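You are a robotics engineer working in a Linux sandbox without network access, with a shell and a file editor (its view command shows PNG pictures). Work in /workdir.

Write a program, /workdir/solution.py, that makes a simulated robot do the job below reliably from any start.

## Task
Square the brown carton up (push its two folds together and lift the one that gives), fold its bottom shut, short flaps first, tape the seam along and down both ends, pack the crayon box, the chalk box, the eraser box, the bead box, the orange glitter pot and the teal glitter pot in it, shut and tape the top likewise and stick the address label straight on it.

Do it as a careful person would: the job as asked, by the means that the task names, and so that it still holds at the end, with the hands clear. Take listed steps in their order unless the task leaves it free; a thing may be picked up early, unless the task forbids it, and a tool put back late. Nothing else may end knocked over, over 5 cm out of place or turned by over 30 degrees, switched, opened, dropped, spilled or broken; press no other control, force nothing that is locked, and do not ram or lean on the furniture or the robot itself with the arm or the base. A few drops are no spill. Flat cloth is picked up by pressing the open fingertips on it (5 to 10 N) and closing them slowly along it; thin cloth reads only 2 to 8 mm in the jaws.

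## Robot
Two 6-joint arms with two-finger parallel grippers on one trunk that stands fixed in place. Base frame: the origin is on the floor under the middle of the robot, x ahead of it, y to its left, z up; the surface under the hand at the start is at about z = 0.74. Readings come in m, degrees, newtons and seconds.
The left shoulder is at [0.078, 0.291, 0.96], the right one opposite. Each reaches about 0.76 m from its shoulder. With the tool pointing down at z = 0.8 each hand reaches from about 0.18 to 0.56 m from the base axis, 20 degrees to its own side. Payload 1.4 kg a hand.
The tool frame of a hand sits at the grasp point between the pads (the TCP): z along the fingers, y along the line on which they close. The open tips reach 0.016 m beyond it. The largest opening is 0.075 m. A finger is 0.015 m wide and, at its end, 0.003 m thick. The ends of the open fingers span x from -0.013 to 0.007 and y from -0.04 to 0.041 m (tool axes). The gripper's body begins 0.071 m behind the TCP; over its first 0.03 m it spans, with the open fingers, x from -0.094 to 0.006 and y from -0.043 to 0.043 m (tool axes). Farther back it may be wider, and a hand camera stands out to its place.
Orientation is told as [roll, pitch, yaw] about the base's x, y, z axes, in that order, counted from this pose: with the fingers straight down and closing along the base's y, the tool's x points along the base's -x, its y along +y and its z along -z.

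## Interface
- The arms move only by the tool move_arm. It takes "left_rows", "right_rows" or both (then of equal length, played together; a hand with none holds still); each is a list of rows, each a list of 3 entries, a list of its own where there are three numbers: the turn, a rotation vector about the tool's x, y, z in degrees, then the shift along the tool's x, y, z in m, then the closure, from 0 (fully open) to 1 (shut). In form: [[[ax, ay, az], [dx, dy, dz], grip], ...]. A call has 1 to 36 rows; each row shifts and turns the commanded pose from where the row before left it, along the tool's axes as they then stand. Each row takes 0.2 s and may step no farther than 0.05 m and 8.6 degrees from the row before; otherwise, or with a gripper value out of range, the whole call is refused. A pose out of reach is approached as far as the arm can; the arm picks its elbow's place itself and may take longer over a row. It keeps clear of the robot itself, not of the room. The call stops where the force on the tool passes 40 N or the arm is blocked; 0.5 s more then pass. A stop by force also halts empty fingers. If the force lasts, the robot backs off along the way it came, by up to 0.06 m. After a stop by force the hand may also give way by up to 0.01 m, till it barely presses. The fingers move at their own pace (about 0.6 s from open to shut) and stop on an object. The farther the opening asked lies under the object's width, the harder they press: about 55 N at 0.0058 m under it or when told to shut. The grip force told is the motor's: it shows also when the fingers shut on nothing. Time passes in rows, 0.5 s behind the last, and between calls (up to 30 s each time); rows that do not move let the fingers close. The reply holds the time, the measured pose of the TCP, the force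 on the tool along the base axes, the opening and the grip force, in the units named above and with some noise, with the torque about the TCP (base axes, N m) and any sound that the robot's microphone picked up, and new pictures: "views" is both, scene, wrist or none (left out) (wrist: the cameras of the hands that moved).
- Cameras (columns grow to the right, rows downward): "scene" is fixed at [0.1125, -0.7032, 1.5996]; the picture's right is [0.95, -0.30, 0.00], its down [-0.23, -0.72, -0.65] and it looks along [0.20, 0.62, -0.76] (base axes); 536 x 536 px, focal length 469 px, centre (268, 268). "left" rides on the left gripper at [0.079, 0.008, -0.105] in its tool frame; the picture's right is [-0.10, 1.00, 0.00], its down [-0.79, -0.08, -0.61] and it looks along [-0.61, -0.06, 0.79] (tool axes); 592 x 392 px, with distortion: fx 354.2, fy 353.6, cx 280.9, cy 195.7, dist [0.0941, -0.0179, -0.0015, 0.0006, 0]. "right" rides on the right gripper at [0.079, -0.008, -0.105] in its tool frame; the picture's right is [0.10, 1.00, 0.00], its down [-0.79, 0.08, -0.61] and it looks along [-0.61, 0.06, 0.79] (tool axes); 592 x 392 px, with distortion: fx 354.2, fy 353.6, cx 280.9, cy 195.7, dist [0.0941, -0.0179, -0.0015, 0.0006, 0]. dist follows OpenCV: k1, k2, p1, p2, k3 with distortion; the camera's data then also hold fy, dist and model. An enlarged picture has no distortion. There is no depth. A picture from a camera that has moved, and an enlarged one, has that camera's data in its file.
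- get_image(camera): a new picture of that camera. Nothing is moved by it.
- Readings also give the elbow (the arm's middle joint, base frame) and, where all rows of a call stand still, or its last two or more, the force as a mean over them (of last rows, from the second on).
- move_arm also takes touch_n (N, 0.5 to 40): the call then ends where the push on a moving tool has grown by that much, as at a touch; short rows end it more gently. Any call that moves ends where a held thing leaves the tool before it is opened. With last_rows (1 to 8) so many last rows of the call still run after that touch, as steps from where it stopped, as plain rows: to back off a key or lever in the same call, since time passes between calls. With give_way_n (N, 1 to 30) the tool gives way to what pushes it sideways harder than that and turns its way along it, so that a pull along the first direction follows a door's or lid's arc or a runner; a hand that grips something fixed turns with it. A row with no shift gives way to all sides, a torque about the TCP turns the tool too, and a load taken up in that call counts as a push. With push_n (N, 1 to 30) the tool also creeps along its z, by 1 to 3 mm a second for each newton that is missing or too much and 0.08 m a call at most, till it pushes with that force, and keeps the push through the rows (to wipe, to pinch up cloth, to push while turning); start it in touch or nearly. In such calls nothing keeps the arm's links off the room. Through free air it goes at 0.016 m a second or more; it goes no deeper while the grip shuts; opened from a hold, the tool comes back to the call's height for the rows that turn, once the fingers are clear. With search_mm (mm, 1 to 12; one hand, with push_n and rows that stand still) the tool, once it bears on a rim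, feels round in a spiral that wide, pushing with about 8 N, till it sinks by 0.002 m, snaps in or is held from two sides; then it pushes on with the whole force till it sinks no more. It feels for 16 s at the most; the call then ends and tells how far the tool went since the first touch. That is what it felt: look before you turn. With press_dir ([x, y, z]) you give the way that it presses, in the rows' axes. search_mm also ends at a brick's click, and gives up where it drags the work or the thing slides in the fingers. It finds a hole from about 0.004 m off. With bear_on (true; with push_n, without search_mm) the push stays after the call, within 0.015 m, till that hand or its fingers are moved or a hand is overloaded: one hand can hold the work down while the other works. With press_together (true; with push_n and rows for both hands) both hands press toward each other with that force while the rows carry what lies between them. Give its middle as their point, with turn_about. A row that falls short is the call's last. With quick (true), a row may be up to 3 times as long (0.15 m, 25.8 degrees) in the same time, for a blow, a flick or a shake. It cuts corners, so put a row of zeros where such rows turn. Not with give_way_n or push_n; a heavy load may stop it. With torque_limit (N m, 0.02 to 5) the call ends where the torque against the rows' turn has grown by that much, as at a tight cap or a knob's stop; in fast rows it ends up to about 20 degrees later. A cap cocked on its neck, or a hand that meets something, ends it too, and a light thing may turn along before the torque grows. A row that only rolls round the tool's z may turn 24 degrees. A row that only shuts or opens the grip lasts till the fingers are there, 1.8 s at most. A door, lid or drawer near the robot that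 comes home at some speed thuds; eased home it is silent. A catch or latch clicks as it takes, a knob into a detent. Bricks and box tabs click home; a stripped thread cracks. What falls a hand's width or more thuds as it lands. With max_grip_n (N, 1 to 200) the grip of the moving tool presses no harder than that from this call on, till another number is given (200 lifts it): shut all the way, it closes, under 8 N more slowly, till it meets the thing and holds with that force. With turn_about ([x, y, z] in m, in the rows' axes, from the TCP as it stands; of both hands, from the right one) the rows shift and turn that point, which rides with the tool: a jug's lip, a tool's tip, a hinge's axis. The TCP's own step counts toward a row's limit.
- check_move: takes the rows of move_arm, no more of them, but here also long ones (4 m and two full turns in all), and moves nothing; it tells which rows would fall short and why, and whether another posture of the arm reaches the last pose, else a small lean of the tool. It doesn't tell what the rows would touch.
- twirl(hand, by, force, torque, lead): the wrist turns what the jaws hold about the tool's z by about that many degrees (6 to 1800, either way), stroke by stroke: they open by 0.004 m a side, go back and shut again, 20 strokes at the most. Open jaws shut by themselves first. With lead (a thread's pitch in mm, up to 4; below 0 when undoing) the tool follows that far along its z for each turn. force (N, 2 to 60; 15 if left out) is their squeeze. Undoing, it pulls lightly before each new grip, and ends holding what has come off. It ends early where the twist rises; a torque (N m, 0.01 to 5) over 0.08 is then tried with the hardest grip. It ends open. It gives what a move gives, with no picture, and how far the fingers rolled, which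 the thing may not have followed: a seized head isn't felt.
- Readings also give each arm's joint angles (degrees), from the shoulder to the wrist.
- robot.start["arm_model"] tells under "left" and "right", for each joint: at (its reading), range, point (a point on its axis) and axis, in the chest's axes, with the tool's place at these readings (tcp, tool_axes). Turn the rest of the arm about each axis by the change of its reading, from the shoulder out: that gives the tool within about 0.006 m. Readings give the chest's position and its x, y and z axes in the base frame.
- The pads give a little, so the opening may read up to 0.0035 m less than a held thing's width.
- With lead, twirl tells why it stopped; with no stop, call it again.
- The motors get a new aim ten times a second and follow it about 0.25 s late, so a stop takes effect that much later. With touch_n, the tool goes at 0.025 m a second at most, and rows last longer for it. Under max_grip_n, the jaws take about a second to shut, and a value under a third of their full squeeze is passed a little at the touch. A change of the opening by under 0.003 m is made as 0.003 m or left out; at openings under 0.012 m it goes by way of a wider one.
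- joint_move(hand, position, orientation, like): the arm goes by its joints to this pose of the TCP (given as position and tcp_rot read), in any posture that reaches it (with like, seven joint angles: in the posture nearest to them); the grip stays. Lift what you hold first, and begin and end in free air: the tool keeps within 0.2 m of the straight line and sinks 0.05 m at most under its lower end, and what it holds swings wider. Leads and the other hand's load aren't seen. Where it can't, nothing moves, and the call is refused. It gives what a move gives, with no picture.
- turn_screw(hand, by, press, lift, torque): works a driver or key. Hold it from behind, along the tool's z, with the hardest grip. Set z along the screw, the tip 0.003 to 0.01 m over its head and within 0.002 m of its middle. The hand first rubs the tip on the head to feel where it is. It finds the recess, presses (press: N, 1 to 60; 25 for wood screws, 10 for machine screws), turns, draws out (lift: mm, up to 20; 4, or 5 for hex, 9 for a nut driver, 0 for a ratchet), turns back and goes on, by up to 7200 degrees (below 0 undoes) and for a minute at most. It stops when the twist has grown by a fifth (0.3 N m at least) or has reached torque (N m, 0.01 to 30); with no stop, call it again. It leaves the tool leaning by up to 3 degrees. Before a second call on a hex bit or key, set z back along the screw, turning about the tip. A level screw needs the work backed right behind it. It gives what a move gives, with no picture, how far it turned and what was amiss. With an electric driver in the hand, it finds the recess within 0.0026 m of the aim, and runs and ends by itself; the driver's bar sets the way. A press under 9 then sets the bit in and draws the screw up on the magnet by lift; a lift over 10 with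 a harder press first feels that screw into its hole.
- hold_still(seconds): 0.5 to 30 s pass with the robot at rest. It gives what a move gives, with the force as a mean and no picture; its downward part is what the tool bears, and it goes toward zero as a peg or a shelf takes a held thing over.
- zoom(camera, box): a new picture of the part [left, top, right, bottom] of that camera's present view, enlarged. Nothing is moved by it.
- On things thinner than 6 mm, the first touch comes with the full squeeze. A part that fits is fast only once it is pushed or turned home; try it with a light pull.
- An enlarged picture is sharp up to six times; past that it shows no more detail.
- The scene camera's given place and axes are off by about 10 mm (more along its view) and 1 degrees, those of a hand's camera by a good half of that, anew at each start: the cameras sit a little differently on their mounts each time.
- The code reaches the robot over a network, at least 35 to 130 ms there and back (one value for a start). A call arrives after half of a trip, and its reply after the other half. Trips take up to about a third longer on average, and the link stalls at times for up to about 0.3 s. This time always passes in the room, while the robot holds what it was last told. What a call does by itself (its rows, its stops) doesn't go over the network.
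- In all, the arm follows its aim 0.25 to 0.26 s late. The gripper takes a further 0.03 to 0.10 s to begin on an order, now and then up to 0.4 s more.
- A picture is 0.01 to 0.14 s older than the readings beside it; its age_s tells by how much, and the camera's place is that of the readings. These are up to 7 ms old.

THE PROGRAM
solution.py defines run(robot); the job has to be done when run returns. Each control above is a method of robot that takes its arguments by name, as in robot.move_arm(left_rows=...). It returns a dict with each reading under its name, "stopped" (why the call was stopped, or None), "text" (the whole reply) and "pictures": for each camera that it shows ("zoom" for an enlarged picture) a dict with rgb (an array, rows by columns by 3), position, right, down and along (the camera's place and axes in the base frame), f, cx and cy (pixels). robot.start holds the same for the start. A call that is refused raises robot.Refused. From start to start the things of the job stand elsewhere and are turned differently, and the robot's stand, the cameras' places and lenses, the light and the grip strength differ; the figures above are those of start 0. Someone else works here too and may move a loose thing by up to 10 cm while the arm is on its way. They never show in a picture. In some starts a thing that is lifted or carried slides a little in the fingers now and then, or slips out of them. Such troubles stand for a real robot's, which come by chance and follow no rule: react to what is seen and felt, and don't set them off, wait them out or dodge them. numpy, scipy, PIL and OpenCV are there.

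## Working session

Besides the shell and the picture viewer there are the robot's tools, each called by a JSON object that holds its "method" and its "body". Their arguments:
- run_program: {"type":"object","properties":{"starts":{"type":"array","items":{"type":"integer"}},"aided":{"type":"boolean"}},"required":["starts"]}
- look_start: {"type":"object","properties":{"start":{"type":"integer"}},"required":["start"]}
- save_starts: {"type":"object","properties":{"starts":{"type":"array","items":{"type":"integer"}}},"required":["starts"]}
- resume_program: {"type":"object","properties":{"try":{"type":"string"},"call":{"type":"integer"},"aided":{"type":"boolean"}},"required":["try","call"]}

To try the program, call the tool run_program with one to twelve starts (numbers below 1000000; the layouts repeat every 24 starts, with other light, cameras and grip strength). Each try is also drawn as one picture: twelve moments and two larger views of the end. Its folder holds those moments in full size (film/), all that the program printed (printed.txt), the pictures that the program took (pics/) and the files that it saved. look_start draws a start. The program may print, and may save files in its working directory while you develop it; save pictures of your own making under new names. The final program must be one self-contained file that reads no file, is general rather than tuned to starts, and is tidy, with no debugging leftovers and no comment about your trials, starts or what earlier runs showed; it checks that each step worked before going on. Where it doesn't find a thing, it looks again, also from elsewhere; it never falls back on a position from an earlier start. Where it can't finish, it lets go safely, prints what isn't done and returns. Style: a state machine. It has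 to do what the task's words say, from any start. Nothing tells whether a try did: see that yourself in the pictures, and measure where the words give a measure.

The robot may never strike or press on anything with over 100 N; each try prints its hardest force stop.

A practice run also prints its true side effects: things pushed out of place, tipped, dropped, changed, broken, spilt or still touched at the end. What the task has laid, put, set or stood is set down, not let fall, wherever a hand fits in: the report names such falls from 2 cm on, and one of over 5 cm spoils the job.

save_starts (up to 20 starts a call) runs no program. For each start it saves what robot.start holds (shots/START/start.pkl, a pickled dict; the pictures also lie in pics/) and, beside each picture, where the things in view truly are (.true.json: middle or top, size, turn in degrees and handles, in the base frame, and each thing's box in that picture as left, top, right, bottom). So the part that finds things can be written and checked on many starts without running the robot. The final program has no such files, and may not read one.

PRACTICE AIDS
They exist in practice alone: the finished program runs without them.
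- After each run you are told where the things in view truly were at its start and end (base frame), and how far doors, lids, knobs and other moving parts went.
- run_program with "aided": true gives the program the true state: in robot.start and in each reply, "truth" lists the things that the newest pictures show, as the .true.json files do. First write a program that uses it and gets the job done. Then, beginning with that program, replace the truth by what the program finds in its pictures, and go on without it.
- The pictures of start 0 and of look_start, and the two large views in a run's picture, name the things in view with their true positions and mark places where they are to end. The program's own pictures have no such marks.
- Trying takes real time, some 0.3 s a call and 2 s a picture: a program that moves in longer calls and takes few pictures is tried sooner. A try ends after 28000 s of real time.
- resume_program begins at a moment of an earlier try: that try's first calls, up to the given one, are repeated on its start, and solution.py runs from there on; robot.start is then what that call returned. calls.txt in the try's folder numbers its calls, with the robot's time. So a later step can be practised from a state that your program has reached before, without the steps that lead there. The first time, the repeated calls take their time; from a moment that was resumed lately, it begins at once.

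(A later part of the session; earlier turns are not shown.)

```bash
cd /workdir; cat src/g2_flaps.py src/g3_tape.py src/g4_turn.py
```

```text
# ---------------------------------------------------------------- folding flaps
#
# The empty carton is so light that a push from the side tips or drags it. So a flap is either pinched
# and turned, or pressed from above with the slanted edge of the shut fingers (the claw).

Key = namedtuple("Key", "angle lean width radius centred", defaults=(False,))
TOE, BALL, ARCH, HEEL = vec((-.0105, 0, .016), (-.025, 0, -.012), (-.064, 0, -.043), (-.091, 0, -.052))
SPAN = (.07, -62, 1)
STANCES = [(y / 1000, skew, swing) for y in range(-20, 21, 5) for skew in range(0, 25, 3) for swing in range(-15, 11, 5)]


def astride(carton, side, hold, key):
    """The tool pose whose outer fingertip lies on a flap at the key's angle, or whose jaws are centred on it.

    A hold is the place along the hinge, the hand's skew along the hinge and which way round it is."""
    along, skew, flip = hold
    R = carton.flap_frame(side, 1, key.lean).R
    point = carton.flap_frame(side, 1, key.angle) @ vec(-SKIN, along, key.radius)
    return tip_at(point + R[:, 0] * (SKIN if key.centred else max(key.width / 2, SKIN)),
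                  R @ axes(vec(0, sin(skew), -cos(skew)), y=flip * X))


def holds(low, high):
    return [(along / 100, skew, flip) for along in range(low, high + 1) for skew in range(-64, 65, 4) for flip in (1, -1)]


def clear_of(angle, width=.045):
    return Key(angle, angle, width, .09, True)


def pinch_keys(start, *angles, radius=.045):
    return [clear_of(start), Key(start, start, .045, radius, True)] + [Key(a, a, 0, radius) for a in angles]


def best_hold(body, hand, side, keys, cartons, options, partners=(None,)):
    """The hold with the most room for all keys, and its poses. The last carton and partner go on to the end."""
    cartons, partners = (list(given) + [given[-1]] * len(keys) for given in (cartons, partners))
    rooms = np.transpose([body.ease(hand, stack([astride(carton, side, hold, key) for hold in options]),
                                    [TABLE_TOP] + carton.flaps_up(side), width=key.width, partner=partner)
                          for key, carton, partner in zip(keys, cartons, partners)])
    best = np.argmin(crowding(rooms) + [.2 * abs(skew) + 200 * abs(along) for along, skew, _ in options])
    log("  hold", hand, "NFRL"[side], options[best], ints(rooms[best]))
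    return options[best], [astride(carton, side, options[best], key) for key, carton in zip(keys, cartons)]


def claw(carton, side, stance, angle, radius, part, tilt):
    """The tool pose that lays a part of the claw on a short flap, the toe toward the near end."""
    y, skew, swing = stance
    point = carton.flap_frame(side, 1, angle) @ vec(-SKIN, 0, radius) + y * carton.pose.R[:, 1]
    skew = skew + 170 * max(point[2] - carton.hinge(side).p[2], 0) + .25 * (40 - tilt)
    R = carton.pose.R @ rot(Z, swing) @ rot(X, skew) @ pointing(180, tilt, 180)
    return Pose(point - R @ part, R)


def far_keys(start, *ends):
    return ([(start, FLAP + .02, ARCH, 40)] + [(a, FLAP, ARCH, 40) for a in np.linspace(start, max(68, start + 6), 4)]
            + [(angle, radius, HEEL, 40) for angle, radius in ends])


def near_keys(start):
    return ([(start, FLAP + .02, BALL, 30)] + [(a, FLAP, BALL, 30) for a in np.linspace(start, max(45, start + 6), 4)]
            + [(max(62, start + 12), .047, TOE, 30), (80, .047, TOE, 26), (92, .047, TOE, 22)])


def best_stance(body, carton, side, keys, obstacles, liking=lambda stance: 0, partner=None):
    ways = [[claw(carton, side, stance, *key) for key in keys] for stance in STANCES]
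    rooms = body.ease("right", stack([pose for way in ways for pose in way]), obstacles, width=0, partner=partner)
    rooms = rooms.reshape(len(ways), -1)
    best = np.argmin(crowding(rooms) + [liking(o) + .5 * o[1] + .3 * abs(o[2]) for o in STANCES])
    log("  stance", "NF"[side], STANCES[best], ints(rooms[best]))
    return STANCES[best], ways[best]


def press_flap(body, carton, side, keys, way):
    """Lead the claw from above a short flap down onto it, mostly downward so that the table holds the carton."""
    def force(angle):
        lean = np.clip(90 - angle, 0, 15)
        return min(3 / sin(max(angle, 0) + lean), 7) * (sin(lean) * carton.hinge(side).R[:, 0] - cos(lean) * Z)

    body.right.presses_at = BALL if side == NEAR else ARCH
    body.approach("right", way[0], 1, 0)
    body.move(right=way[1], speed=.06)
    body.bear("right", [(pose, force(key[0])) for pose, key in zip(way[2:], keys[2:])])


def lean_far_flap(body, carton, shapes=()):
    """Pinch the far flap and lean it in.

    With shapes, the left hand pinches the left flap, both hands first lead the tube through these, and the left holds on."""
    count, cartons = len(shapes), [carton, carton, *shapes]
    keys = pinch_keys(carton.upper[FAR], *[0] * count, 25, 55) + [Key(28, 28, .045, .045, True), clear_of(28)]
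    _, right = best_hold(body, "right", FAR, keys, cartons, holds(-4, 4))
    body.approach("right", right[0], closure(.045), 0)
    body.move(right=[right[1], 1, 1, 1, 1], speed=.08)
    if shapes:
        partners = body.right.angles(stack([right[1], *right[1:]]))
        keys = pinch_keys(carton.upper[LEFT], *[0] * (count + 4), radius=.057)
        _, left = best_hold(body, "left", LEFT, keys, cartons, holds(-9, -5), partners)
        body.approach("left", left[0], closure(.045), 0)
        body.move(left=[left[1], 1, 1, 1, 1], speed=.08); dbg("both")
        body.move(left[2:2 + count], right[2:2 + count], speed=.06, spin=20); dbg("squared")
    body.move(right=[(right[-4], -1.5 * Z), right[-3], (right[-2], FREE)] + [closure(.045)] * 3 + [right[-1]], speed=.08, spin=30)


def truing_shapes(carton, goal):
    """The tube on its way to the goal: sheared beyond square, the more the more it has sprung back, and then square."""
    beyond = np.clip(90 + 1.5 * (90 - carton.corner), 60, 128)
    return [goal._replace(pose=goal.pose.turned(rot(Z, .7 * (90 - corner)), goal.pose.p), corner=corner)
            for corner in (90, (90 + beyond) / 2, beyond, (90 + beyond) / 2, 90)]


def crease_far_flap(body, carton):
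    """Bend the far flap so far in that it stays between the long ones and keeps the tube square."""
    keys = far_keys(carton.upper[FAR], (90, .05), (108, .05))
    stance, way = best_stance(body, carton, FAR, keys, carton.flaps_up(FAR), partner=body.left.q)
    press_flap(body, carton, FAR, keys, way)
    body.move(right=[(claw(carton, FAR, stance, 75, .05, HEEL, 40), FREE), way[2], way[0]], speed=.1)


def spanning(carton, start):
    """Poses and forces of open jaws that press the right flap down from this angle and end on both long flaps."""
    keys = (start - 10, .06, 0), (start + 8, .06, 2), (start / 2 + 45, .058, 4), (78, .054, 4), (90, .05, 4)
    return [(astride(carton, RIGHT, SPAN, Key(angle, 0, .07, radius)), force * carton.flap_frame(RIGHT, 1, angle).R[:, 0])
            for angle, radius, force in keys]


def hold_shut(body, eyes, carton):
    """Press the right flap down and hold both long flaps with the left hand's open jaws."""
    for _ in range(3):
        body.approach("left", spanning(carton, 30)[0][0].shifted(.04 * Z), closure(.07), 0)
        carton = eyes.glance(carton, "left", bend=(0, 0, 10, 0))
        way = spanning(carton, np.clip(carton.upper[RIGHT], 20, 45))
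        body.move(left=[*way, -14 * Z], speed=.06); dbg("both")
        lag = body.left.tip - way[-1][0] @ TIP
        if norm(lag) < .02 and lag[2] < .011:
            body.things["carton"] = carton._replace(upper=SHUT)
            return body.things["carton"]
        body.move(left=[(pose, FREE) for pose, _ in way[::-2]] + [way[0][0].shifted(.04 * Z)], speed=.1)
    raise Trouble("the last flap does not go down")


class Folding:
    """The plan for shutting the upper flaps, and its steps."""

    def __init__(self, body, carton):
        self.carton = carton
        self.shorts_down = carton.folded([NEAR, FAR], 90)
        self.one_down = self.shorts_down.folded([LEFT], 90)
        longs = [carton.flap(LEFT), carton.flap(RIGHT)]
        self.foot_keys = far_keys(min(carton.upper[FAR], 56), (90, .046), (96, .045), (97, .052))
        stance, self.foot = best_stance(body, carton, FAR, self.foot_keys, longs, lambda o: 4000 * o[0] - 2 * o[2])
        self.lift = [claw(carton, FAR, stance, *key, 40)
                     for key in ((80, .05, HEEL), (45, FLAP, ARCH), (25, FLAP + .035, ARCH))]
        self.toe_keys = near_keys(min(carton.upper[NEAR], 50))
        _, self.toe = best_stance(body, carton, NEAR, self.toe_keys, longs, lambda o: 4000 * o[0])
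        q = body.right.angles(stack([self.toe[-1], self.foot[-1], self.lift[-1]]))

        start = min(carton.upper[LEFT], 52)
        keys = pinch_keys(start, *np.maximum((15, 33, 52, 69), start)) + [clear_of(69, .02)]
        hold, self.turn = best_hold(body, "left", LEFT, keys, [self.shorts_down], holds(-9, -7), q[[0, 1, 1, 1, 2]])
        self.fork = [astride(carton, LEFT, (along,) + hold[1:], Key(0, 0, .035, radius, True))
                     for along, radius in ((-.078, .05), (-.07, .012), (-.068, -.006))]

        start = min(carton.upper[RIGHT], 45)
        keys = pinch_keys(start, *np.maximum((20, 45, 68), start)) + [Key(38, 38, .03, .045, True), clear_of(38)]
        _, self.lean = best_hold(body, "left", RIGHT, keys, [self.one_down], [(.08, skew, 1) for skew in (-64, -60, -56)])
        span = [pose for pose, _ in spanning(carton, 30)]
        partners = body.left.angles(stack([*self.turn[5:], *self.lean[::2], span[0], span[-1]]))
        pin = [carton.on_flap(LEFT, angle, radius, .06) for angle, radius in ((69, .052), (90, .048))]
        R = body.attitude("right", [pin[0] + .03 * Z, *pin], [carton.flap(RIGHT), carton.flap(RIGHT, 1, 45)],
                          [[carton.flap(LEFT, 1, angle)] for angle in (60, 64, 90)], partners)
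        self.pin = [tip_at(point, R) for point in pin]

    def short_flaps(self, body):
        """The right claw folds the near flap, a left finger takes it over, and the claw then stands on both."""
        press_flap(body, self.carton, NEAR, self.toe_keys, self.toe); dbg("near")
        body.things["carton"] = self.carton.folded([NEAR], 90)
        body.approach("left", self.turn[0], closure(.035), 0)
        body.move([self.fork[0], (self.fork[1], -1 * Z), (self.fork[2], -5 * Z)], speed=.06)
        body.move(right=[(self.toe[-2].shifted(.015 * Z), FREE), self.toe[3]], speed=.1)
        press_flap(body, self.carton, FAR, self.foot_keys[:-1], self.foot[:-1]); dbg("toe")
        body.right.presses_at = (TOE + HEEL) / 2
        body.move((self.turn[1], FREE), (self.foot[-1], -5 * Z), speed=.08); dbg("foot")

    def left_flap(self, body):
        """The left hand turns the left flap over the short ones, and a right fingertip pins it."""
        footed = body.right.force.any()
        if not footed:
            body.approach("left", self.turn[0], closure(.035), 0)
        body.move(left=[self.turn[1], 1, 1, 1, 1, self.turn[2], (self.turn[3], -2 * Z)], speed=.05, spin=25)
        if not body.left.pinching:
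            raise Trouble("the left flap is not between the jaws")
        if footed:
            body.move(right=[(pose, FREE) for pose in self.lift], speed=.08, spin=25)
        body.bear("left", [(pose, -3 * Z) for pose in self.turn[4:6]]); dbg("68")
        body.things["carton"] = self.shorts_down.folded([LEFT], 69)
        body.right.presses_at = TIP
        body.approach("right", self.pin[0].shifted(.03 * Z), 1, 0); arms("above")
        body.move(right=(self.pin[0], -5 * Z), speed=.06); dbg("on")
        body.move(left=[(closure(.02), FREE)] * 2 + [self.turn[6], drawn_back(self.turn[6], .02)], speed=.08); dbg("out")
        body.move(right=(self.pin[1], -6 * Z), speed=.04); arms("flat")
        body.move(right=-12 * Z); dbg("pinned")
        body.things["carton"] = self.one_down
        if (body.right.tip - self.pin[1] @ TIP)[2] > .011:
            raise Trouble("the left flap does not go down")

    def right_flap(self, body, eyes):
        """The left hand leans the right flap in, presses it down and holds both long flaps with its open jaws."""
        body.approach("left", self.lean[0].shifted(.015 * Z), closure(.045), 0)
        carton = eyes.glance(self.one_down, "left", bend=(0, 0, 5, 0))
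        lean = [carton.pose @ self.carton.pose.inverse() @ pose for pose in self.lean]
        body.move(left=[*lean[:2], 1, 1, 1, 1, *lean[2:6], *[closure(.045)] * 3, lean[6]], speed=.08, spin=30); dbg("leaned")
        carton = body.things["carton"] = carton.folded([RIGHT], 32)
        carton = hold_shut(body, eyes, carton)
        body.move(right=[FREE, body.right.aimed.shifted(.04 * Z)], speed=.1)
        return carton


# ---------------------------------------------------------------- the tape gun
#
# The gun's frame: x toward its nose, z up from the plate that it lies on. To tape, the hand must hold the
# handle with its camera toward the nose, which the wrist only manages once the gun has been laid askew.

ROLLER, ROLLER_RADIUS = vec(.143, -.05, .029), .012
GUN_BALLS = vec((.137, -.051, .014, .014), (.137, -.051, .042, .014), (.105, -.035, .028, .028), (.032, .009, .028, .056),
                (-.06, -.017, .029, .016), (-.1, -.017, .029, .016), (-.142, -.017, .029, .016))
END, LEG = LONG / 2 + SKIN, .042


def gun_grip(tilt, turn=0):
    return tip_at(vec(-.055, -.017, .005), rot(Y, -tilt) @ rot(Z, turn) @ DOWN)


REVERSED = gun_grip(10, 180)


def gun_room(gun, obstacles):
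    return min((distance_to(box, gun @ GUN_BALLS[:, :3]) - GUN_BALLS[:, 3]).min() for box in obstacles)


def grip_rooms(body, places, grips, obstacles=()):
    """For each place of the gun, the least room that the hand has for taking it in these grips."""
    return body.easiest("right", [[(place @ grip).shifted(up * Z) for grip in grips for up in (0, .07)] for place in places],
                        obstacles, width=.05)


def plain_grip(body, gun):
    """The most upright grip that reaches the gun where it lies."""
    grips = [gun_grip(tilt) for tilt in (10, 16, 22, 28)]
    return max(grips, key=lambda grip: min(grip_rooms(body, [gun], [grip])[0], 8))


def gun_rest(body, grip, obstacles, on_table):
    """A free place where the gun can be laid down in this grip and taken up in the reversed one."""
    places = [level(x, y, TABLE, yaw) for x in np.arange(.21, .6, .015) for y in np.arange(-.63, -.1, .015)
              for yaw in (*range(-100, -20, 5), *range(20, 111, 5))]
    places = [place for place in places if on_table(place @ vec((-.03, -.02, 0), (.05, .03, 0), (.06, -.04, 0))).min() > .005]
    places = [place for place, room in zip(places, grip_rooms(body, places, [grip, REVERSED])) if room > 6]
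    balls = np.array([place @ GUN_BALLS[:, :3] for place in places])
    gaps = np.min([(distance_to(box, balls) - GUN_BALLS[:, 3]).min(1) for box in obstacles], 0)
    rooms = grip_rooms(body, places, [grip, REVERSED], obstacles)
    best = np.argmax(np.minimum(1000 * gaps, 30) + np.minimum(rooms, 20) - 30 * ((gaps < .008) | (rooms < 6)))
    log("  gun rest", places[best].p, round(places[best].yaw), round(1000 * gaps[best]), round(rooms[best]))
    return places[best]


def over_gun(body, gun, grip):
    body.approach("right", (gun @ grip).shifted(.07 * Z), closure(.05), 0)


def holds_gun(body):
    return .014 < body.right.width < .028


def take_gun(body, gun, grip):
    """From above the gun, take it up; tell whether the jaws hold its handle."""
    pose, arm = gun @ grip, body.right
    body.move(right=pose.shifted(.025 * Z))
    body.settle("right")
    body.move(right=pose, speed=.05)
    body.settle("right", tries=1)
    body.move(right=[1, 1, 1, 1], max_grip_n=200); arms("gun", ["right"])
    if not holds_gun(body):
        body.move(right=[closure(.05)] * 3 + [pose.shifted(.07 * Z)])
        return False
    del body.things["gun"]
    arm.carry(arm.pose.inverse() @ gun, GUN_BALLS, 4.3, vec(.02, 0, .028))
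    body.move(right=pose.shifted(.07 * Z), speed=.08)
    return holds_gun(body)


def lay_gun(body, gun):
    arm = body.right
    pose = gun @ arm.held.inverse()
    body.travel("right", pose.shifted(.07 * Z))
    body.move(right=pose.shifted(.015 * Z), speed=.1)
    body.settle("right")
    body.move(right=pose, speed=.04)
    arm.carry()
    body.move(right=[pose] + [closure(.05)] * 3 + [pose.shifted(.07 * Z)], speed=.1)


class Taping:
    """The gun's way over a shut carton. In the seam's frame x runs from the far end to the near end and z is
    the height over the lid; the gun leans into the way that it goes."""

    def __init__(self, body, carton):
        self.body, self.arm = body, body.right
        self.seam = carton.pose @ level(0, 0, HINGE_HEIGHT[LEFT] + SKIN, 180)
        self.trim = np.zeros(3)
        self.arm.presses_at = self.arm.held @ ROLLER

    def pose(self, x, z, lean):
        R = np.column_stack([-sin(lean) * X - cos(lean) * Z, sin(lean) * Z - cos(lean) * X, Y])
        return self.seam @ Pose(vec(x, 0, z) + self.trim - R @ ROLLER, R) @ self.arm.held.inverse()

    @property
    def roller(self):
        return self.seam.local(self.arm.pose @ self.arm.presses_at)

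    def roll(self, x, z, lean, push_x=0.0, push_z=0.0):
        """Go to a place, pressing. What the soft arm falls short of it across the push is added next time."""
        push = vec(push_x, 0, push_z)
        self.body.move(right=(self.pose(x, z, lean), self.seam.R @ push), speed=.05)
        short = vec(x, 0, z) - self.roller
        self.trim = np.clip(self.trim + .6 * (short - dot(short, unit(push)) * unit(push)), -.025, .025)
        log("  #%d" % self.body.robot.calls, ints(vec(1000 * x, 1000 * z, lean, push_x, push_z)), ints(1000 * self.roller), "trim", ints(1000 * self.trim))
        if abs(self.roller[0]) < END - .005 and self.roller[2] < -.005:
            raise Trouble("the carton has given way to the gun")

    def begin(self):
        """Up the far wall, over its edge and on until the roller holds both flaps.

        The push turns downward round the edge, or else the soft arm would spring ahead and leave a gap."""
        wall = -END - ROLLER_RADIUS
        self.body.approach("right", self.pose(wall - .03, -LEG, -15), None, 0)
        self.body.move(right=self.pose(wall - .014, -LEG, -15), speed=.05)
        self.body.settle("right")
        self.trim[2] = .008
        self.roll(wall, -LEG, -15, 3)
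        wall = self.roller[0]
        for z in (-LEG, -.031, -.022, -.015):
            self.roll(wall, z, -15, 5)
        for z in np.arange(-.011, .025, .003):
            round_edge = np.clip((self.roller[2] + .008) / .016, 0, 1) * 70
            self.roll(wall + .014 * (1 - cos(round_edge)), z, -15, 3.5 * cos(round_edge), -3 * sin(round_edge))
            if self.roller[0] > wall + .009:
                break
        self.trim[::2] = 0
        self.roll(max(self.roller[0], wall + .02), ROLLER_RADIUS, -10, 0, -3)
        self.trim[0] = 0
        for x in (wall + .024, -.075, -.05, -.02):
            self.roll(x, ROLLER_RADIUS, 25 + 250 * x, 0, -6)

    def finish(self):
        """Along the seam, over the near edge and down the wall; then tip the blade into the tape."""
        for x in (.01, .045, .075, END - .01):
            self.roll(x, ROLLER_RADIUS, 25 + 250 * x, 0, -6)
        top = self.roller[2]
        for _ in range(12):
            x, _, z = self.roller
            if z < top - ROLLER_RADIUS - .005:
                break
            round_edge = np.degrees(np.arccos(np.clip(1 - (top - z - .002) / ROLLER_RADIUS, 0, 1)))
            ahead = min(round_edge + 20, 90)
            self.roll(x + .007 * cos(ahead), z - .007 * sin(ahead), 52, -3 * sin(round_edge), -3 * cos(round_edge))
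        wall, self.trim[0] = self.roller[0], 0
        for z in (-.015, -.03, -LEG):
            self.roll(wall, min(z, self.roller[2]), 52, -9)
        for lean in (38, 25):
            self.roll(wall, -LEG, lean, -7)
        self.body.move(right=[(self.pose(wall + .035, -.04, 25), FREE), self.pose(wall + .04, .05, 25)], speed=.08)

    def hold_down(self, carton):
        """Move the left hand from the seam to the left flap, to hold the carton against the gun."""
        ways = stack([self.pose(*key) for key in ((-.02, .012, 20), (.04, .012, 35), (.09, .012, 48), (.12, .01, 52), (.12, -LEG, 52))])
        put_finger(self.body, "left", [self.seam @ vec(0, -.06, .002)], carton, 18, self.arm.angles(ways))


# ---------------------------------------------------------------- tipping the carton over

AXLE = vec(-.06, 0, -.008)


def postures(carton):
    """The carton with its bottom taped: on its open flaps, on its end and on its bottom."""
    x, y, yaw = *carton.pose.p[:2], heading(carton.pose.R[:, 1]) - 90
    on_end = level(x, y, TABLE + LONG / 2 + SKIN, yaw) @ Pose(np.zeros(3), rot(Y, -90))
    return standing(x, y, yaw, upper=SHUT), Carton(on_end, 90.0, OPEN, SHUT), standing(x, y, yaw, lower=SHUT)


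def tip_over(body, carton):
    """Two fingertips on the long walls make an axle. Lifted by it the carton swings onto its end."""
    ground = level(*carton.pose.p[:2], TABLE, carton.pose.yaw)
    inward, start = ground.R[:, 1], ground.local(carton.pose @ AXLE)
    top = vec(-.015, 0, np.linalg.norm(carton.pose.local(corners_of(carton.hull))[:, ::2] - AXLE[::2], axis=1).max() + .035)
    end = vec(0, 0, LONG / 2 - AXLE[0] + .002)
    axles = ground @ np.vstack([np.linspace(start, top, 9), np.linspace(top, end, 6)])
    sweep = block(ground, (-.3, -SHORT / 2 - SKIN, 0), (.2, SHORT / 2 + SKIN, .3))
    ways, keys = {}, [0, 8, 9, 14]
    for hand in HANDS:
        points = axles + SIDE[hand] * (SHORT / 2 + SKIN + .001) * inward
        rooms = body.rooms(hand, points[keys], [TABLE_TOP] + body.surroundings, [[sweep]] * len(keys))
        turning = Slerp(keys, Rotation.from_matrix(smoothest(rooms - 6)))
        ways[hand] = [tip_at(point, turning(k).as_matrix()) for k, point in enumerate(points)]
        body.approach(hand, ways[hand][0].shifted(.022 * SIDE[hand] * inward), 1, 0)
    body.move(ways["left"][0], ways["right"][0], speed=.04)
    body.clamp(ways["left"], ways["right"], 12)
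    body.move(*([FREE, body.arms[hand].aimed.shifted(.025 * SIDE[hand] * inward)] for hand in HANDS), speed=.06)
```

```bash
cd /workdir; cat dev/devlib.py dev/y1.py dev/r.sh dev/s.sh dev/m.sh
```

```text
# ======== development harness
import base64, pickle, time, traceback, zlib, inspect
np.set_printoptions(precision=3, suppress=True, linewidth=220)
LOG = open('log.txt', 'w')
TROUBLES = []
def log(*a):
    if a and isinstance(a[0], str) and a[0] == 'TROUBLE':
        TROUBLES.append(a); arms('trouble'); snap('trouble', None if 'carton' in SPY.job.body.things else vec(.45, 0, .8), .35)
    print(*a, file=LOG, flush=True)
def where(e):
    return '@' + '>'.join('%s:%d' % (f.name, f.lineno) for f in traceback.extract_tb(e.__traceback__)[1:]) if isinstance(e, Trouble) else traceback.format_exc()
RESUME = None
class Spy:
    def __init__(self, robot, calls=0):
        self._r = robot; self.start = robot.start; self.Refused = robot.Refused; self.calls = calls; self.truth = {}; self.clock = robot.start.get('clock', 0); self.job = None; self.verbose = False; self.last = robot.start
        self.note(robot.start)
    def note(self, r):
        self.clock = r.get('clock', self.clock)
        for t in r.get('truth') or []:
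            self.truth[t['name']] = dict(t, call=self.calls)
        if 'left_position' in r: self.last = r
    def __getattr__(self, name):
        f = getattr(self._r, name)
        def call(**k):
            r = f(**k); self.calls += 1; self.note(r)
            extra = [l for l in r['text'].split('\n') if name not in ('zoom', 'get_image') and not l.startswith(('left_', 'right_', 'chest', 'clock', 'left joints allow', 'right joints allow', 'truth', 'stops so far'))]
            if r['stopped'] or extra: log('  #%d t%.0f %s !!' % (self.calls, self.clock, name), r['stopped'] or '', ' ; '.join(extra)[:300])
            return r
        return call
SPY = None
def arms(tag='', hands=HANDS):
    b = SPY.job.body
    log('#%d t%.0f %s' % (SPY.calls, SPY.clock, tag), ' | '.join('%s %s e%s r%s f%s w%.0f F%.0f L%s' % (h[0], ints(1000 * b.arms[h].tip), ints(1000 * (b.arms[h].tip - b.arms[h].aimed @ TIP)), ints(rotvec(b.arms[h].pose.R @ b.arms[h].aimed.R.T)), ints(b.arms[h].felt), 1000*b.arms[h].width, norm(SPY.last[h+'_wrist_force']), ints(10*b.arms[h].lead[1:4])) for h in hands))
def ints(v):
    return '(' + ','.join('%d' % round(x) for x in v) + ')'
def carton_truth():
    s = ''; T = SPY.truth
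    for n, t in sorted(T.items(), key=lambda kv: kv[0].split()[::-1]):
        if n.startswith('brown carton') and 'now' in t and t['call'] >= SPY.calls - 1:
            w = n.split()[2:]; k = w[1][0]
            if k == 'w' or abs(t['now']) > 4: s += ' %s%s:%.0f' % (dict(back='K', front='F', left='L', right='R')[w[0]], k, t['now'])
    b = T.get('brown carton inside')
    return s + (' in %s %s' % (ints(1000 * vec(*b['top'])), b.get('yaw')) if b and b['call'] >= SPY.calls - 1 else '')
def keep(c, tag='', parts=(), points=()):
    im = np.clip(c.rgb, 0, 255).astype(np.uint8)[..., ::-1].copy()
    for part in parts: cv2.polylines(im, [cv2.convexHull(np.rint(16 * np.clip(c.project(part), -2000, 3000)).astype(np.int32))], True, (255, 0, 255), 1, cv2.LINE_AA, 4)
    cv2.imwrite('s%04d_%s.jpg' % (SPY.calls, str(tag).replace(' ', '_')), im, [1, 88])
def dump(cam, tag, **more):
    d = dict(rgb=cv2.imencode('.jpg', np.clip(cam.rgb, 0, 255).astype(np.uint8), [1, 96])[1], p=cam.pose.p, R=cam.pose.R, f=cam.f, c=cam.c, dist=cam.dist, call=SPY.calls, truth=SPY.truth,
             q={h: (a.q, a.errors, a.width) for h, a in SPY.job.body.arms.items()}, **{k: pack(v) for k, v in more.items()})
    pickle.dump(d, open('d%04d_%s.pkl' % (SPY.calls, str(tag).replace(' ', '_')), 'wb'))
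def true_place(name):
    t = SPY.truth.get({'gun': 'red tape gun', 'feeder': 'address label', 'card': 'leaflet'}.get(name, name))
    if not t or 'yaw' not in t: return None, ''
    P = level(*t['centre'][:2], TABLE, t['yaw'] + (90 if name in ('feeder', 'card') else 0))
    return (P @ level(-.0965, 0, 0, 0) if name == 'card' else P), ('' if t['call'] >= SPY.calls - 2 else ' old') + (' tilt %s' % t['tilt'] if t.get('tilt', 0) > 5 and name != 'card' else '')
def seen(name, fit, cameras, guess=None, doubt=None):
    if name == 'flat':
        return log('   #%d flat' % SPY.calls, ints(1000 * fit.p[:2]), round(fit.yaw, 1))
    q = 'o%.2f c%.2f s%.2f' % fit[1:]; F = fit.found
    if name == 'carton':
        log('   #%d carton' % SPY.calls, *(() if F is None else (ints(1000 * F.pose.p), round(F.pose.yaw), 'th%.0f' % F.corner, ints(F.upper))), q, '|', carton_truth())
        for k, c in enumerate(cameras): keep(c, SPY.job.state + str(k), [] if F is None else panel_corners(F)); dump(c, SPY.job.state + str(k), guess=guess, doubt=doubt, found=F)
        return
    if name == 'label':
        for c in cameras: keep(c, 'label_fit', [] if F is None else [brick((*-LABEL / 2, 0), (*LABEL / 2, 0), F)]); dump(c, 'label_fit', place=guess, found=F)
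        return log('   #%d label' % SPY.calls, *(() if F is None else (ints(1000 * guess.local(F.p)), round(wrap(F.yaw - guess.yaw), 1))), q)
    T, note = true_place(name); e = ''
    if T is not None and F is not None: e = 'err %s %d%s' % (ints(1000 * (F.p - T.p)[:2]), 0 if 'pot' in name else round(wrap(F.yaw - T.yaw, 180 if name in GOODS else 360)), note)
    log('   #%d %s' % (SPY.calls, name), *(() if F is None else (ints(1000 * F.p[:2]), round(F.yaw))), q, e)
    if SPY.job.state not in ('survey', 'find_carton') or name == 'card':
        for k, c in enumerate(cameras):
            keep(c, '%s%d' % (name, k), [] if F is None else [p for l in layers_at(LOOKS[name], F) for p in l]); dump(c, '%s%d' % (name, k), found=F)
def snap(tag='', at=None, size=.26):
    job = SPY.job; C = job.body.things.get('carton')
    c = job.body.look(C.pose.p + .03 * Z if at is None else at, size); log('   #%d %s' % (SPY.calls, tag), carton_truth()); keep(c, tag); return c
SNAPS = False
def dbg(t):
    arms(t)
    if SNAPS: snap(t)
def fitlog(tag, guess, **doubt):
    c = SPY.job.body.look(guess.pose.p + .03 * Z, .26); f = locate_carton([c], guess, **{**dict(spread=.015, turn=8, shear=10, bend=(8, 15, 8, 8)), **doubt}); F = f.found
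    log('   #%d %s' % (SPY.calls, tag), ints(1000 * F.pose.p), round(F.pose.yaw), 'th%.0f' % F.corner, ints(F.upper), 'o%.2f c%.2f s%.2f' % f[1:], '|', carton_truth()); keep(c, tag, panel_corners(F)); return F
def tape_views(job, C):
    body = job.body; dump(body.look(C.pose.p + .04 * Z, .15), 'tape_top', carton=C)
    for h, x in (('left', -1), ('right', 1)):
        c = body.view(h, C.pose @ vec(x * .11, 0, .02), .22, C.pose.R @ vec(x, 0, .5)); keep(c, 'tape_' + h); dump(c, 'tape_' + h, carton=C); body.park(h)
def inside_view(job):
    C = job.carton
    for n in GOODS:
        t = SPY.truth.get(n)
        if t and PACK[n] not in job.todo and t['call'] >= SPY.calls - 1: log('      ', n, ints(1000 * C.pose.local(t['centre'])), round(wrap(t['yaw'] - C.pose.yaw, 180)), t.get('tilt'))
    if not set(PACK.values()) & set(job.todo):
        c = job.body.view('left', C.pose.p, .3); keep(c, 'inside'); dump(c, 'inside', carton=C)
def label_view(job, A, tag):
    F = A.label if tag == 'taken' else A.place
    c = job.body.look(F.p, .15); keep(c, 'label_' + tag); dump(c, 'label_' + tag, place=F, hold=A.hold); t = SPY.truth.get('address label')
    if t and t['call'] == SPY.calls: log('    label', tag, ints(1000 * F.local(vec(*t['centre']))), 'yaw %.1f' % wrap(t['yaw'] + 90 - F.yaw, 180), 'tilt', t['tilt'])
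def pack(o):
    if isinstance(o, tuple) and hasattr(o, '_fields'): return ('__nt__', type(o).__name__, [pack(v) for v in o])
    if isinstance(o, dict): return {k: pack(v) for k, v in o.items()}
    if isinstance(o, list): return [pack(v) for v in o]
    if isinstance(o, tuple): return ('__t__', [pack(v) for v in o])
    if hasattr(o, '__dict__') and type(o).__name__ in globals(): return ('__o__', type(o).__name__, pack({k: v for k, v in o.__dict__.items() if k not in ('robot', 'left', 'right') and not (k == 'body' and type(o).__name__ != 'Job')}))
    return o
def checkpoint():
    job = SPY.job; job.body.scene.rgb = np.zeros(job.body.scene.rgb.shape, np.uint8)
    open('ck_%04d_%s.pkl' % (SPY.calls, job.state), 'wb').write(zlib.compress(pickle.dumps((SPY.calls, pack(job), SPY.truth))))
    log('== %s #%d t%.0f wall %.0f' % (job.state, SPY.calls, SPY.clock, time.time() - T0))
def unpack_state(o):
    if isinstance(o, dict): return {k: unpack_state(v) for k, v in o.items()}
    if isinstance(o, list): return [unpack_state(v) for v in o]
    if isinstance(o, tuple):
        if o[0] == '__nt__': return globals()[o[1]](*unpack_state(o[2]))
        if o[0] == '__t__': return tuple(unpack_state(o[1]))
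        x = object.__new__(globals()[o[1]]); x.__dict__.update(unpack_state(o[2])); return x
    return o
def begin(robot):
    global SPY, T0
    T0 = time.time()
    if RESUME:
        calls, packed, truth = pickle.loads(zlib.decompress(base64.b64decode(RESUME)))
        SPY = Spy(robot, calls); job = unpack_state(packed); body = job.eyes.body = job.body; body.robot = SPY; SPY.truth = {**truth, **SPY.truth}
        body.left, body.right = body.arms['left'], body.arms['right']; job.visits = Counter(job.visits)
        for a in body.arms.values(): a.astray = getattr(a, 'astray', False)
        if 'left_position' in robot.start: body.read(robot.start)
    else:
        SPY = Spy(robot); job = Job(SPY)
    SPY.job = job
    return job
def drive(job, until=(), troubles=2):
    n0 = len(TROUBLES)
    seq = Counter()
    while job.state and job.state not in until and len(TROUBLES) - n0 <= troubles:
        key = (job.state, len(job.todo)); seq[key] += 1
        if seq[key] > dict(make_room=9, place_flat=5).get(job.state, 4): print('loop', key); break
        checkpoint(); job.step()
    checkpoint()
def run(robot):
    job = begin(robot)
    try:
        experiment(job, job.body)
    except Exception:
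        log(traceback.format_exc()); print('failed:', traceback.format_exc()[-120:])
    log('end #%d t%.0f wall %.0f' % (SPY.calls, SPY.clock, time.time() - T0), job.todo); print('state', job.state, 'todo', len(job.todo))
def true_frame(guess):
    """The carton's true frame (z toward the bottom flaps) from the newest picture's truth."""
    T = {n[13:]: t for n, t in SPY.truth.items() if n.startswith('brown carton') and t['call'] == SPY.calls and 'centre' in t}
    walls = {'front': (-SHORT / 2 * Y, Y, .0465), 'back': (SHORT / 2 * Y, -Y, .0465), 'left': (-LONG / 2 * X, X, .0425), 'right': (LONG / 2 * X, -X, .0425)}
    a, b = [], []
    for n, t in T.items():
        w = n.split() or ['front', 'wall']; c, inw, h = walls[w[0]]
        if w[1] != 'wall': c = c + (-1 if w[1] == 'top' else 1) * Z * (h + .0375 * cos(t['now'])) + inw * .0375 * sin(t['now'])
        a.append(c); b.append(t['centre'])
    if len(a) < 3: return None
    a, b = np.array(a), np.array(b); R, _ = Rotation.align_vectors(b - b.mean(0), a - a.mean(0)); R = R.as_matrix()
    return Pose(b.mean(0) - R @ a.mean(0), R)
def experiment(job, body):
    drive(job, (), 2)
#!/bin/bash
# dev/r.sh RUNDIR [from-call [to-call]] : short log
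cd /workdir/runs/$1; python3 /workdir/dev/short.py log.txt | grep -v "heard: rip" | cut -c1-${W:-175} | awk -v a=${2:-0} -v b=${3:-99999} '{ if (match($0, /#[0-9]+/)) c=substr($0,RSTART+1,RLENGTH-1)+0; if (c>=a && c<=b) print }'
#!/bin/bash
# dev/s.sh RUNNUMBER : states and troubles of all starts of a run
cd /workdir/runs; for d in $1_*; do echo "--- $d: $(grep '^== ' $d/log.txt | awk '{printf "%s%s ", $2, $3}' | sed 's/find_carton#0 calibrate#12 //')"; grep -h "TROUBLE\|^end\|Error\|tape seen" $d/log.txt | sed 's/(the readings are from//' | cut -c1-200; grep -h '!!' $d/log.txt | grep -v "heard: rip\|heard: snap" | cut -c1-130; done
#!/bin/bash
# dev/m.sh RUNDIR cols scale globs... : montage into tmp/m.png
cd /workdir/runs/$1; c=$2; s=$3; shift; shift; shift
f=$(for g in "$@"; do ls s*$g*.jpg; done | sort -u); rm -f /workdir/tmp/m.png; python3 /workdir/dev/mont.py /workdir/tmp/m.png $c $s $f
```

```bash
cd /workdir; W=170 dev/r.sh 123_start12 272 330
```

```text
== tape #272 t514 wall 579
   #274 gun (267,-329) 75 o0.84 c1.49 s0.36 err (-4,3) 0
#280 t529 gun r (269,-387,744) e(1,-1,-1) r(0,0,0) f(1,1,-3) w22 F5 L(10,9,-12)
   #282 carton (464,-57,861) -36 th90 (90,90,91,91) o0.89 c1.87 s0.70 |  Kb:90 Fb:90 Lb:90
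  #291 (-121,-42,-15,3,0) (-119,3,-47) trim (0,-2,11)
  #292 (-119,-42,-15,5,0) (-118,3,-46) trim (0,-3,13)
  #293 (-119,-31,-15,5,0) (-118,2,-34) trim (0,-5,15)
  #294 (-119,-22,-15,5,0) (-117,0,-23) trim (0,-5,16)
  #295 (-119,-15,-15,5,0) (-116,0,-14) trim (0,-4,15)
  #296 (-119,-11,-15,4,0) (-118,-1,-9) trim (0,-4,14)
  #297 (-119,-8,-15,4,0) (-117,0,-5) trim (0,-4,12)
  #298 (-119,-5,-15,3,-1) (-117,0,-4) trim (0,-4,11)
  #299 (-119,-2,-15,3,-1) (-116,0,-4) trim (0,-4,12)
  #300 (-118,1,-15,3,-1) (-116,0,-3) trim (1,-3,14)
  #301 (-118,4,-15,3,-1) (-110,1,4) trim (0,-4,13)
  #302 (-114,7,-15,2,-2) (-108,1,7) trim (-2,-4,11)
  #303 (-99,12,-10,0,-3) (-116,4,-14) trim (10,-7,0)
  #304 (-95,12,1,0,-6) (-118,13,-29) trim (13,-14,0)
  #305 (-75,12,6,0,-6) (-117,14,-25) trim (25,-23,0)
  #306 (-50,12,12,0,-6) (-105,14,-14) trim (25,-25,0)
  #307 (-20,12,20,0,-6) (-87,22,0) trim (25,-25,0)
#307 t567 begun l (423,-20,925) e(10,-8,15) r(-3,-4,0) f(-2,1,-15) w70 F17 L(14,12,-10) | r (499,-44,1094) e(41,-53,-26) r(-11,-5,-10) f(-10,5,4) w22 F13 L(-10,9,-10)
  attitude left (4,4,-12,4,4,3,-1) (-17,-94,-31)
#311 t584 held l (485,9,798) e(-13,17,-113) r(18,4,2) f(0,-1,-2) w0 F1 L(10,27,-29) | r (457,-6,1065) e(-1,-15,-54) r(-5,7,-2) f(0,1,-2) w22 F5 L(-10,9,-10)
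  #312 (10,12,28,0,-6) (51,28,-53) trim (0,-25,0)
#312 t586 trouble l (485,10,797) e(-13,18,-115) r(18,4,2) f(0,-1,-2) w0 F2 L(10,27,-29) | r (405,29,1044) e(-8,-12,-69) r(-7,11,-1) f(-2,-1,4) w22 F6 L(-10,9,-10)
   #313 trouble  Kb:52 Fb:52 Lb:87 Rb:87
TROUBLE tape the carton has given way to the gun @tape:2865>finish:1769>roll:1740
   #322 gun (275,-328) 74 o0.82 c1.48 s0.30 err (-3,1) -1
== review #328 t618 wall 741
```

```bash
cd /workdir; W=170 dev/r.sh 123_start17 229 275; ls runs/123_start12/s0[23]*; grep -n "rip\|snap" runs/123_start12/log.txt | cut -c1-100 | head
```

```text
== tape #229 t464 wall 564
   #234 gun (388,-538) 36 o0.85 c1.42 s0.33 err (3,-1) 1
#240 t482 gun r (354,-585,745) e(1,-2,0) r(0,0,0) f(0,-2,-2) w22 F7 L(22,-8,-23)
   #242 carton (474,-43,861) -37 th90 (90,90,92,90) o0.91 c1.80 s0.76 |  Kb:90 Fb:90 Lb:90
  #251 (-121,-42,-15,3,0) (-121,2,-43) trim (0,-1,9)
  #252 (-121,-42,-15,5,0) (-121,1,-42) trim (0,-1,9)
  #253 (-121,-31,-15,5,0) (-119,2,-30) trim (0,-3,8)
  #254 (-121,-22,-15,5,0) (-117,0,-18) trim (0,-3,6)
  #255 (-121,-15,-15,5,0) (-117,1,-14) trim (0,-3,5)
  #256 (-121,-11,-15,4,0) (-120,-1,-10) trim (0,-3,5)
  #257 (-121,-8,-15,4,0) (-119,-1,-8) trim (0,-2,4)
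  #258 (-121,-5,-15,3,0) (-111,0,0) trim (0,-2,1)
  #259 (-101,12,-10,0,-3) (-113,1,-1) trim (7,-3,0)
  #260 (-97,12,1,0,-6) (-122,17,-28) trim (15,-13,0)
  #261 (-75,12,6,0,-6) (-113,18,-24) trim (25,-24,0)
  #262 (-50,12,12,0,-6) (-101,20,-16) trim (25,-25,0)
#262 t515 trouble l (434,-6,924) e(7,-8,14) r(-2,-3,0) f(1,0,-16) w70 F15 L(10,9,-10) | r (549,-60,1086) e(35,-47,-36) r(-10,-2,-8) f(-3,6,-2) w22 F12 L(-10,9,-10)
   #263 trouble  Kb:90 Fb:90 Lb:90 Rb:90
TROUBLE tape the carton has given way to the gun @tape:2863>begin:1764>roll:1740
   #271 gun (389,-547) 34 o0.86 c1.43 s0.34 err (3,-1) 0
runs/123_start12/s0211_crease0.jpg
runs/123_start12/s0224_crease0.jpg
runs/123_start12/s0263_fold0.jpg
runs/123_start12/s0263_fold1.jpg
runs/123_start12/s0270_fold0.jpg
runs/123_start12/s0270_fold1.jpg
runs/123_start12/s0274_gun0.jpg
runs/123_start12/s0282_tape0.jpg
runs/123_start12/s0313_trouble.jpg
runs/123_start12/s0322_gun0.jpg
runs/123_start12/s0337_review0.jpg
runs/123_start12/s0337_review1.jpg
runs/123_start12/s0337_review2.jpg
runs/123_start12/s0358_centre0.jpg
runs/123_start12/s0376_fold0.jpg
runs/123_start12/s0376_fold1.jpg
runs/123_start12/s0381_fold0.jpg
runs/123_start12/s0381_fold1.jpg
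runs/123_start12/s0387_gun0.jpg
runs/123_start12/s0396_tape0.jpg
26:  grip crayon box False Grip(turn=0, along=np.float64(0.026), height=np.float64(0.007), tilt=38, 
31:  grip orange glitter pot False Grip(turn=0, along=0, height=0.028, tilt=4, skew=0, lean=0) 25
96:  #292 t549 move_arm !!  heard: rip
98:  #293 t550 move_arm !!  heard: rip
101:  #295 t552 move_arm !!  heard: rip
113:  #306 t565 move_arm !!  heard: rip
118:  #308 t569 move_arm !!  heard: rip, snap
165:  #405 t793 move_arm !!  heard: rip
168:  #407 t795 move_arm !!  heard: rip
173:  #411 t798 move_arm !!  heard: rip
```

```bash
cd /workdir; ls runs | tail -30; W=150 dev/r.sh 119_start14 680 720
```

```text
098_start14
099_start14
100_start14
101_start14
102_start14
103_start14
104_start14
105_start14
106_start14
107_start14
108_start14
109_start14
110_start14
111_start14
112_start14
113_start14
114_start14
115_start14
116_start14
117_start14
118_start14
119_start14
120_start0
120_start12
121_start12
122_start12
123_start0
123_start12
123_start17
123_start2
#681 t1375 gun r (294,-532,744) e(0,2,-1) r(1,0,0) f(0,1,0) w22 F4 L(10,-7,10)
   #683 carton (473,-45,788) -36 th90 (90,90,90,94) o0.88 c1.86 s0.79 | 
  #692 (-121,-42,-15,3,0) (-117,1,-43) trim (0,-1,9)
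  #693 (-117,-42,-15,5,0) (-117,0,-43) trim (0,-1,9)
  #694 (-117,-31,-15,5,0) (-117,1,-35) trim (0,-2,12)
  #695 (-117,-22,-15,5,0) (-117,0,-26) trim (0,-2,14)
  #696 (-117,-15,-15,5,0) (-117,-1,-17) trim (0,-1,15)
  #697 (-117,-11,-15,4,0) (-116,0,-13) trim (0,-1,17)
  #698 (-117,-8,-15,4,0) (-116,-1,-9) trim (0,-1,17)
  #699 (-117,-5,-15,4,0) (-108,1,4) trim (0,-2,12)
  #700 (-97,12,-10,0,-3) (-86,3,7) trim (-7,-4,0)
  #701 (-93,12,2,0,-6) (-86,0,7) trim (-4,-4,0)
  #702 (-75,12,6,0,-6) (-82,0,7) trim (0,-4,0)
  #703 (-50,12,12,0,-6) (-55,0,6) trim (3,-4,0)
  #704 (-20,12,20,0,-6) (-19,1,6) trim (2,-5,0)
#704 t1410 begun l (424,-5,842) e(1,-5,6) r(-2,-1,0) f(1,0,-15) w70 F16 L(10,9,-17) | r (477,-14,1039) e(1,-4,-6) r(-1,0,0) f(-1,0,-4) w22 F5 L(-14,9,
  attitude left (20,18,8,18,20,10,20) (17,-94,-31)
#709 t1421 held l (509,1,843) e(1,-2,5) r(0,0,0) f(1,-2,-18) w0 F22 L(10,9,-15) | r (476,-14,1039) e(0,-3,-6) r(-1,0,-1) f(-1,-1,-3) w22 F4 L(-14,9,-1
  #710 (10,12,28,0,-6) (9,1,6) trim (3,-5,0)
  #711 (45,12,36,0,-6) (45,1,6) trim (3,-6,0)
  #712 (75,12,44,0,-6) (75,0,6) trim (3,-6,0)
  #713 (99,12,50,0,-6) (93,2,6) trim (6,-7,0)
  #714 (100,4,52,0,-3) (99,-2,6) trim (7,-6,0)
  #715 (105,4,52,0,-3) (115,-1,-5) trim (1,-5,0)
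  #716 (115,-12,52,-3,-1) (115,4,-22) trim (0,-8,6)
  #717 (115,-22,52,-9,0) (114,1,-22) trim (0,-8,5)
  #718 (115,-30,52,-9,0) (114,-2,-27) trim (0,-7,4)
  #719 (115,-42,52,-9,0) (114,-3,-37) trim (0,-5,1)
  #720 t1436 move_arm !!  heard: snap
  #720 (115,-42,38,-7,0) (114,-4,-40) trim (0,-2,-1)
```

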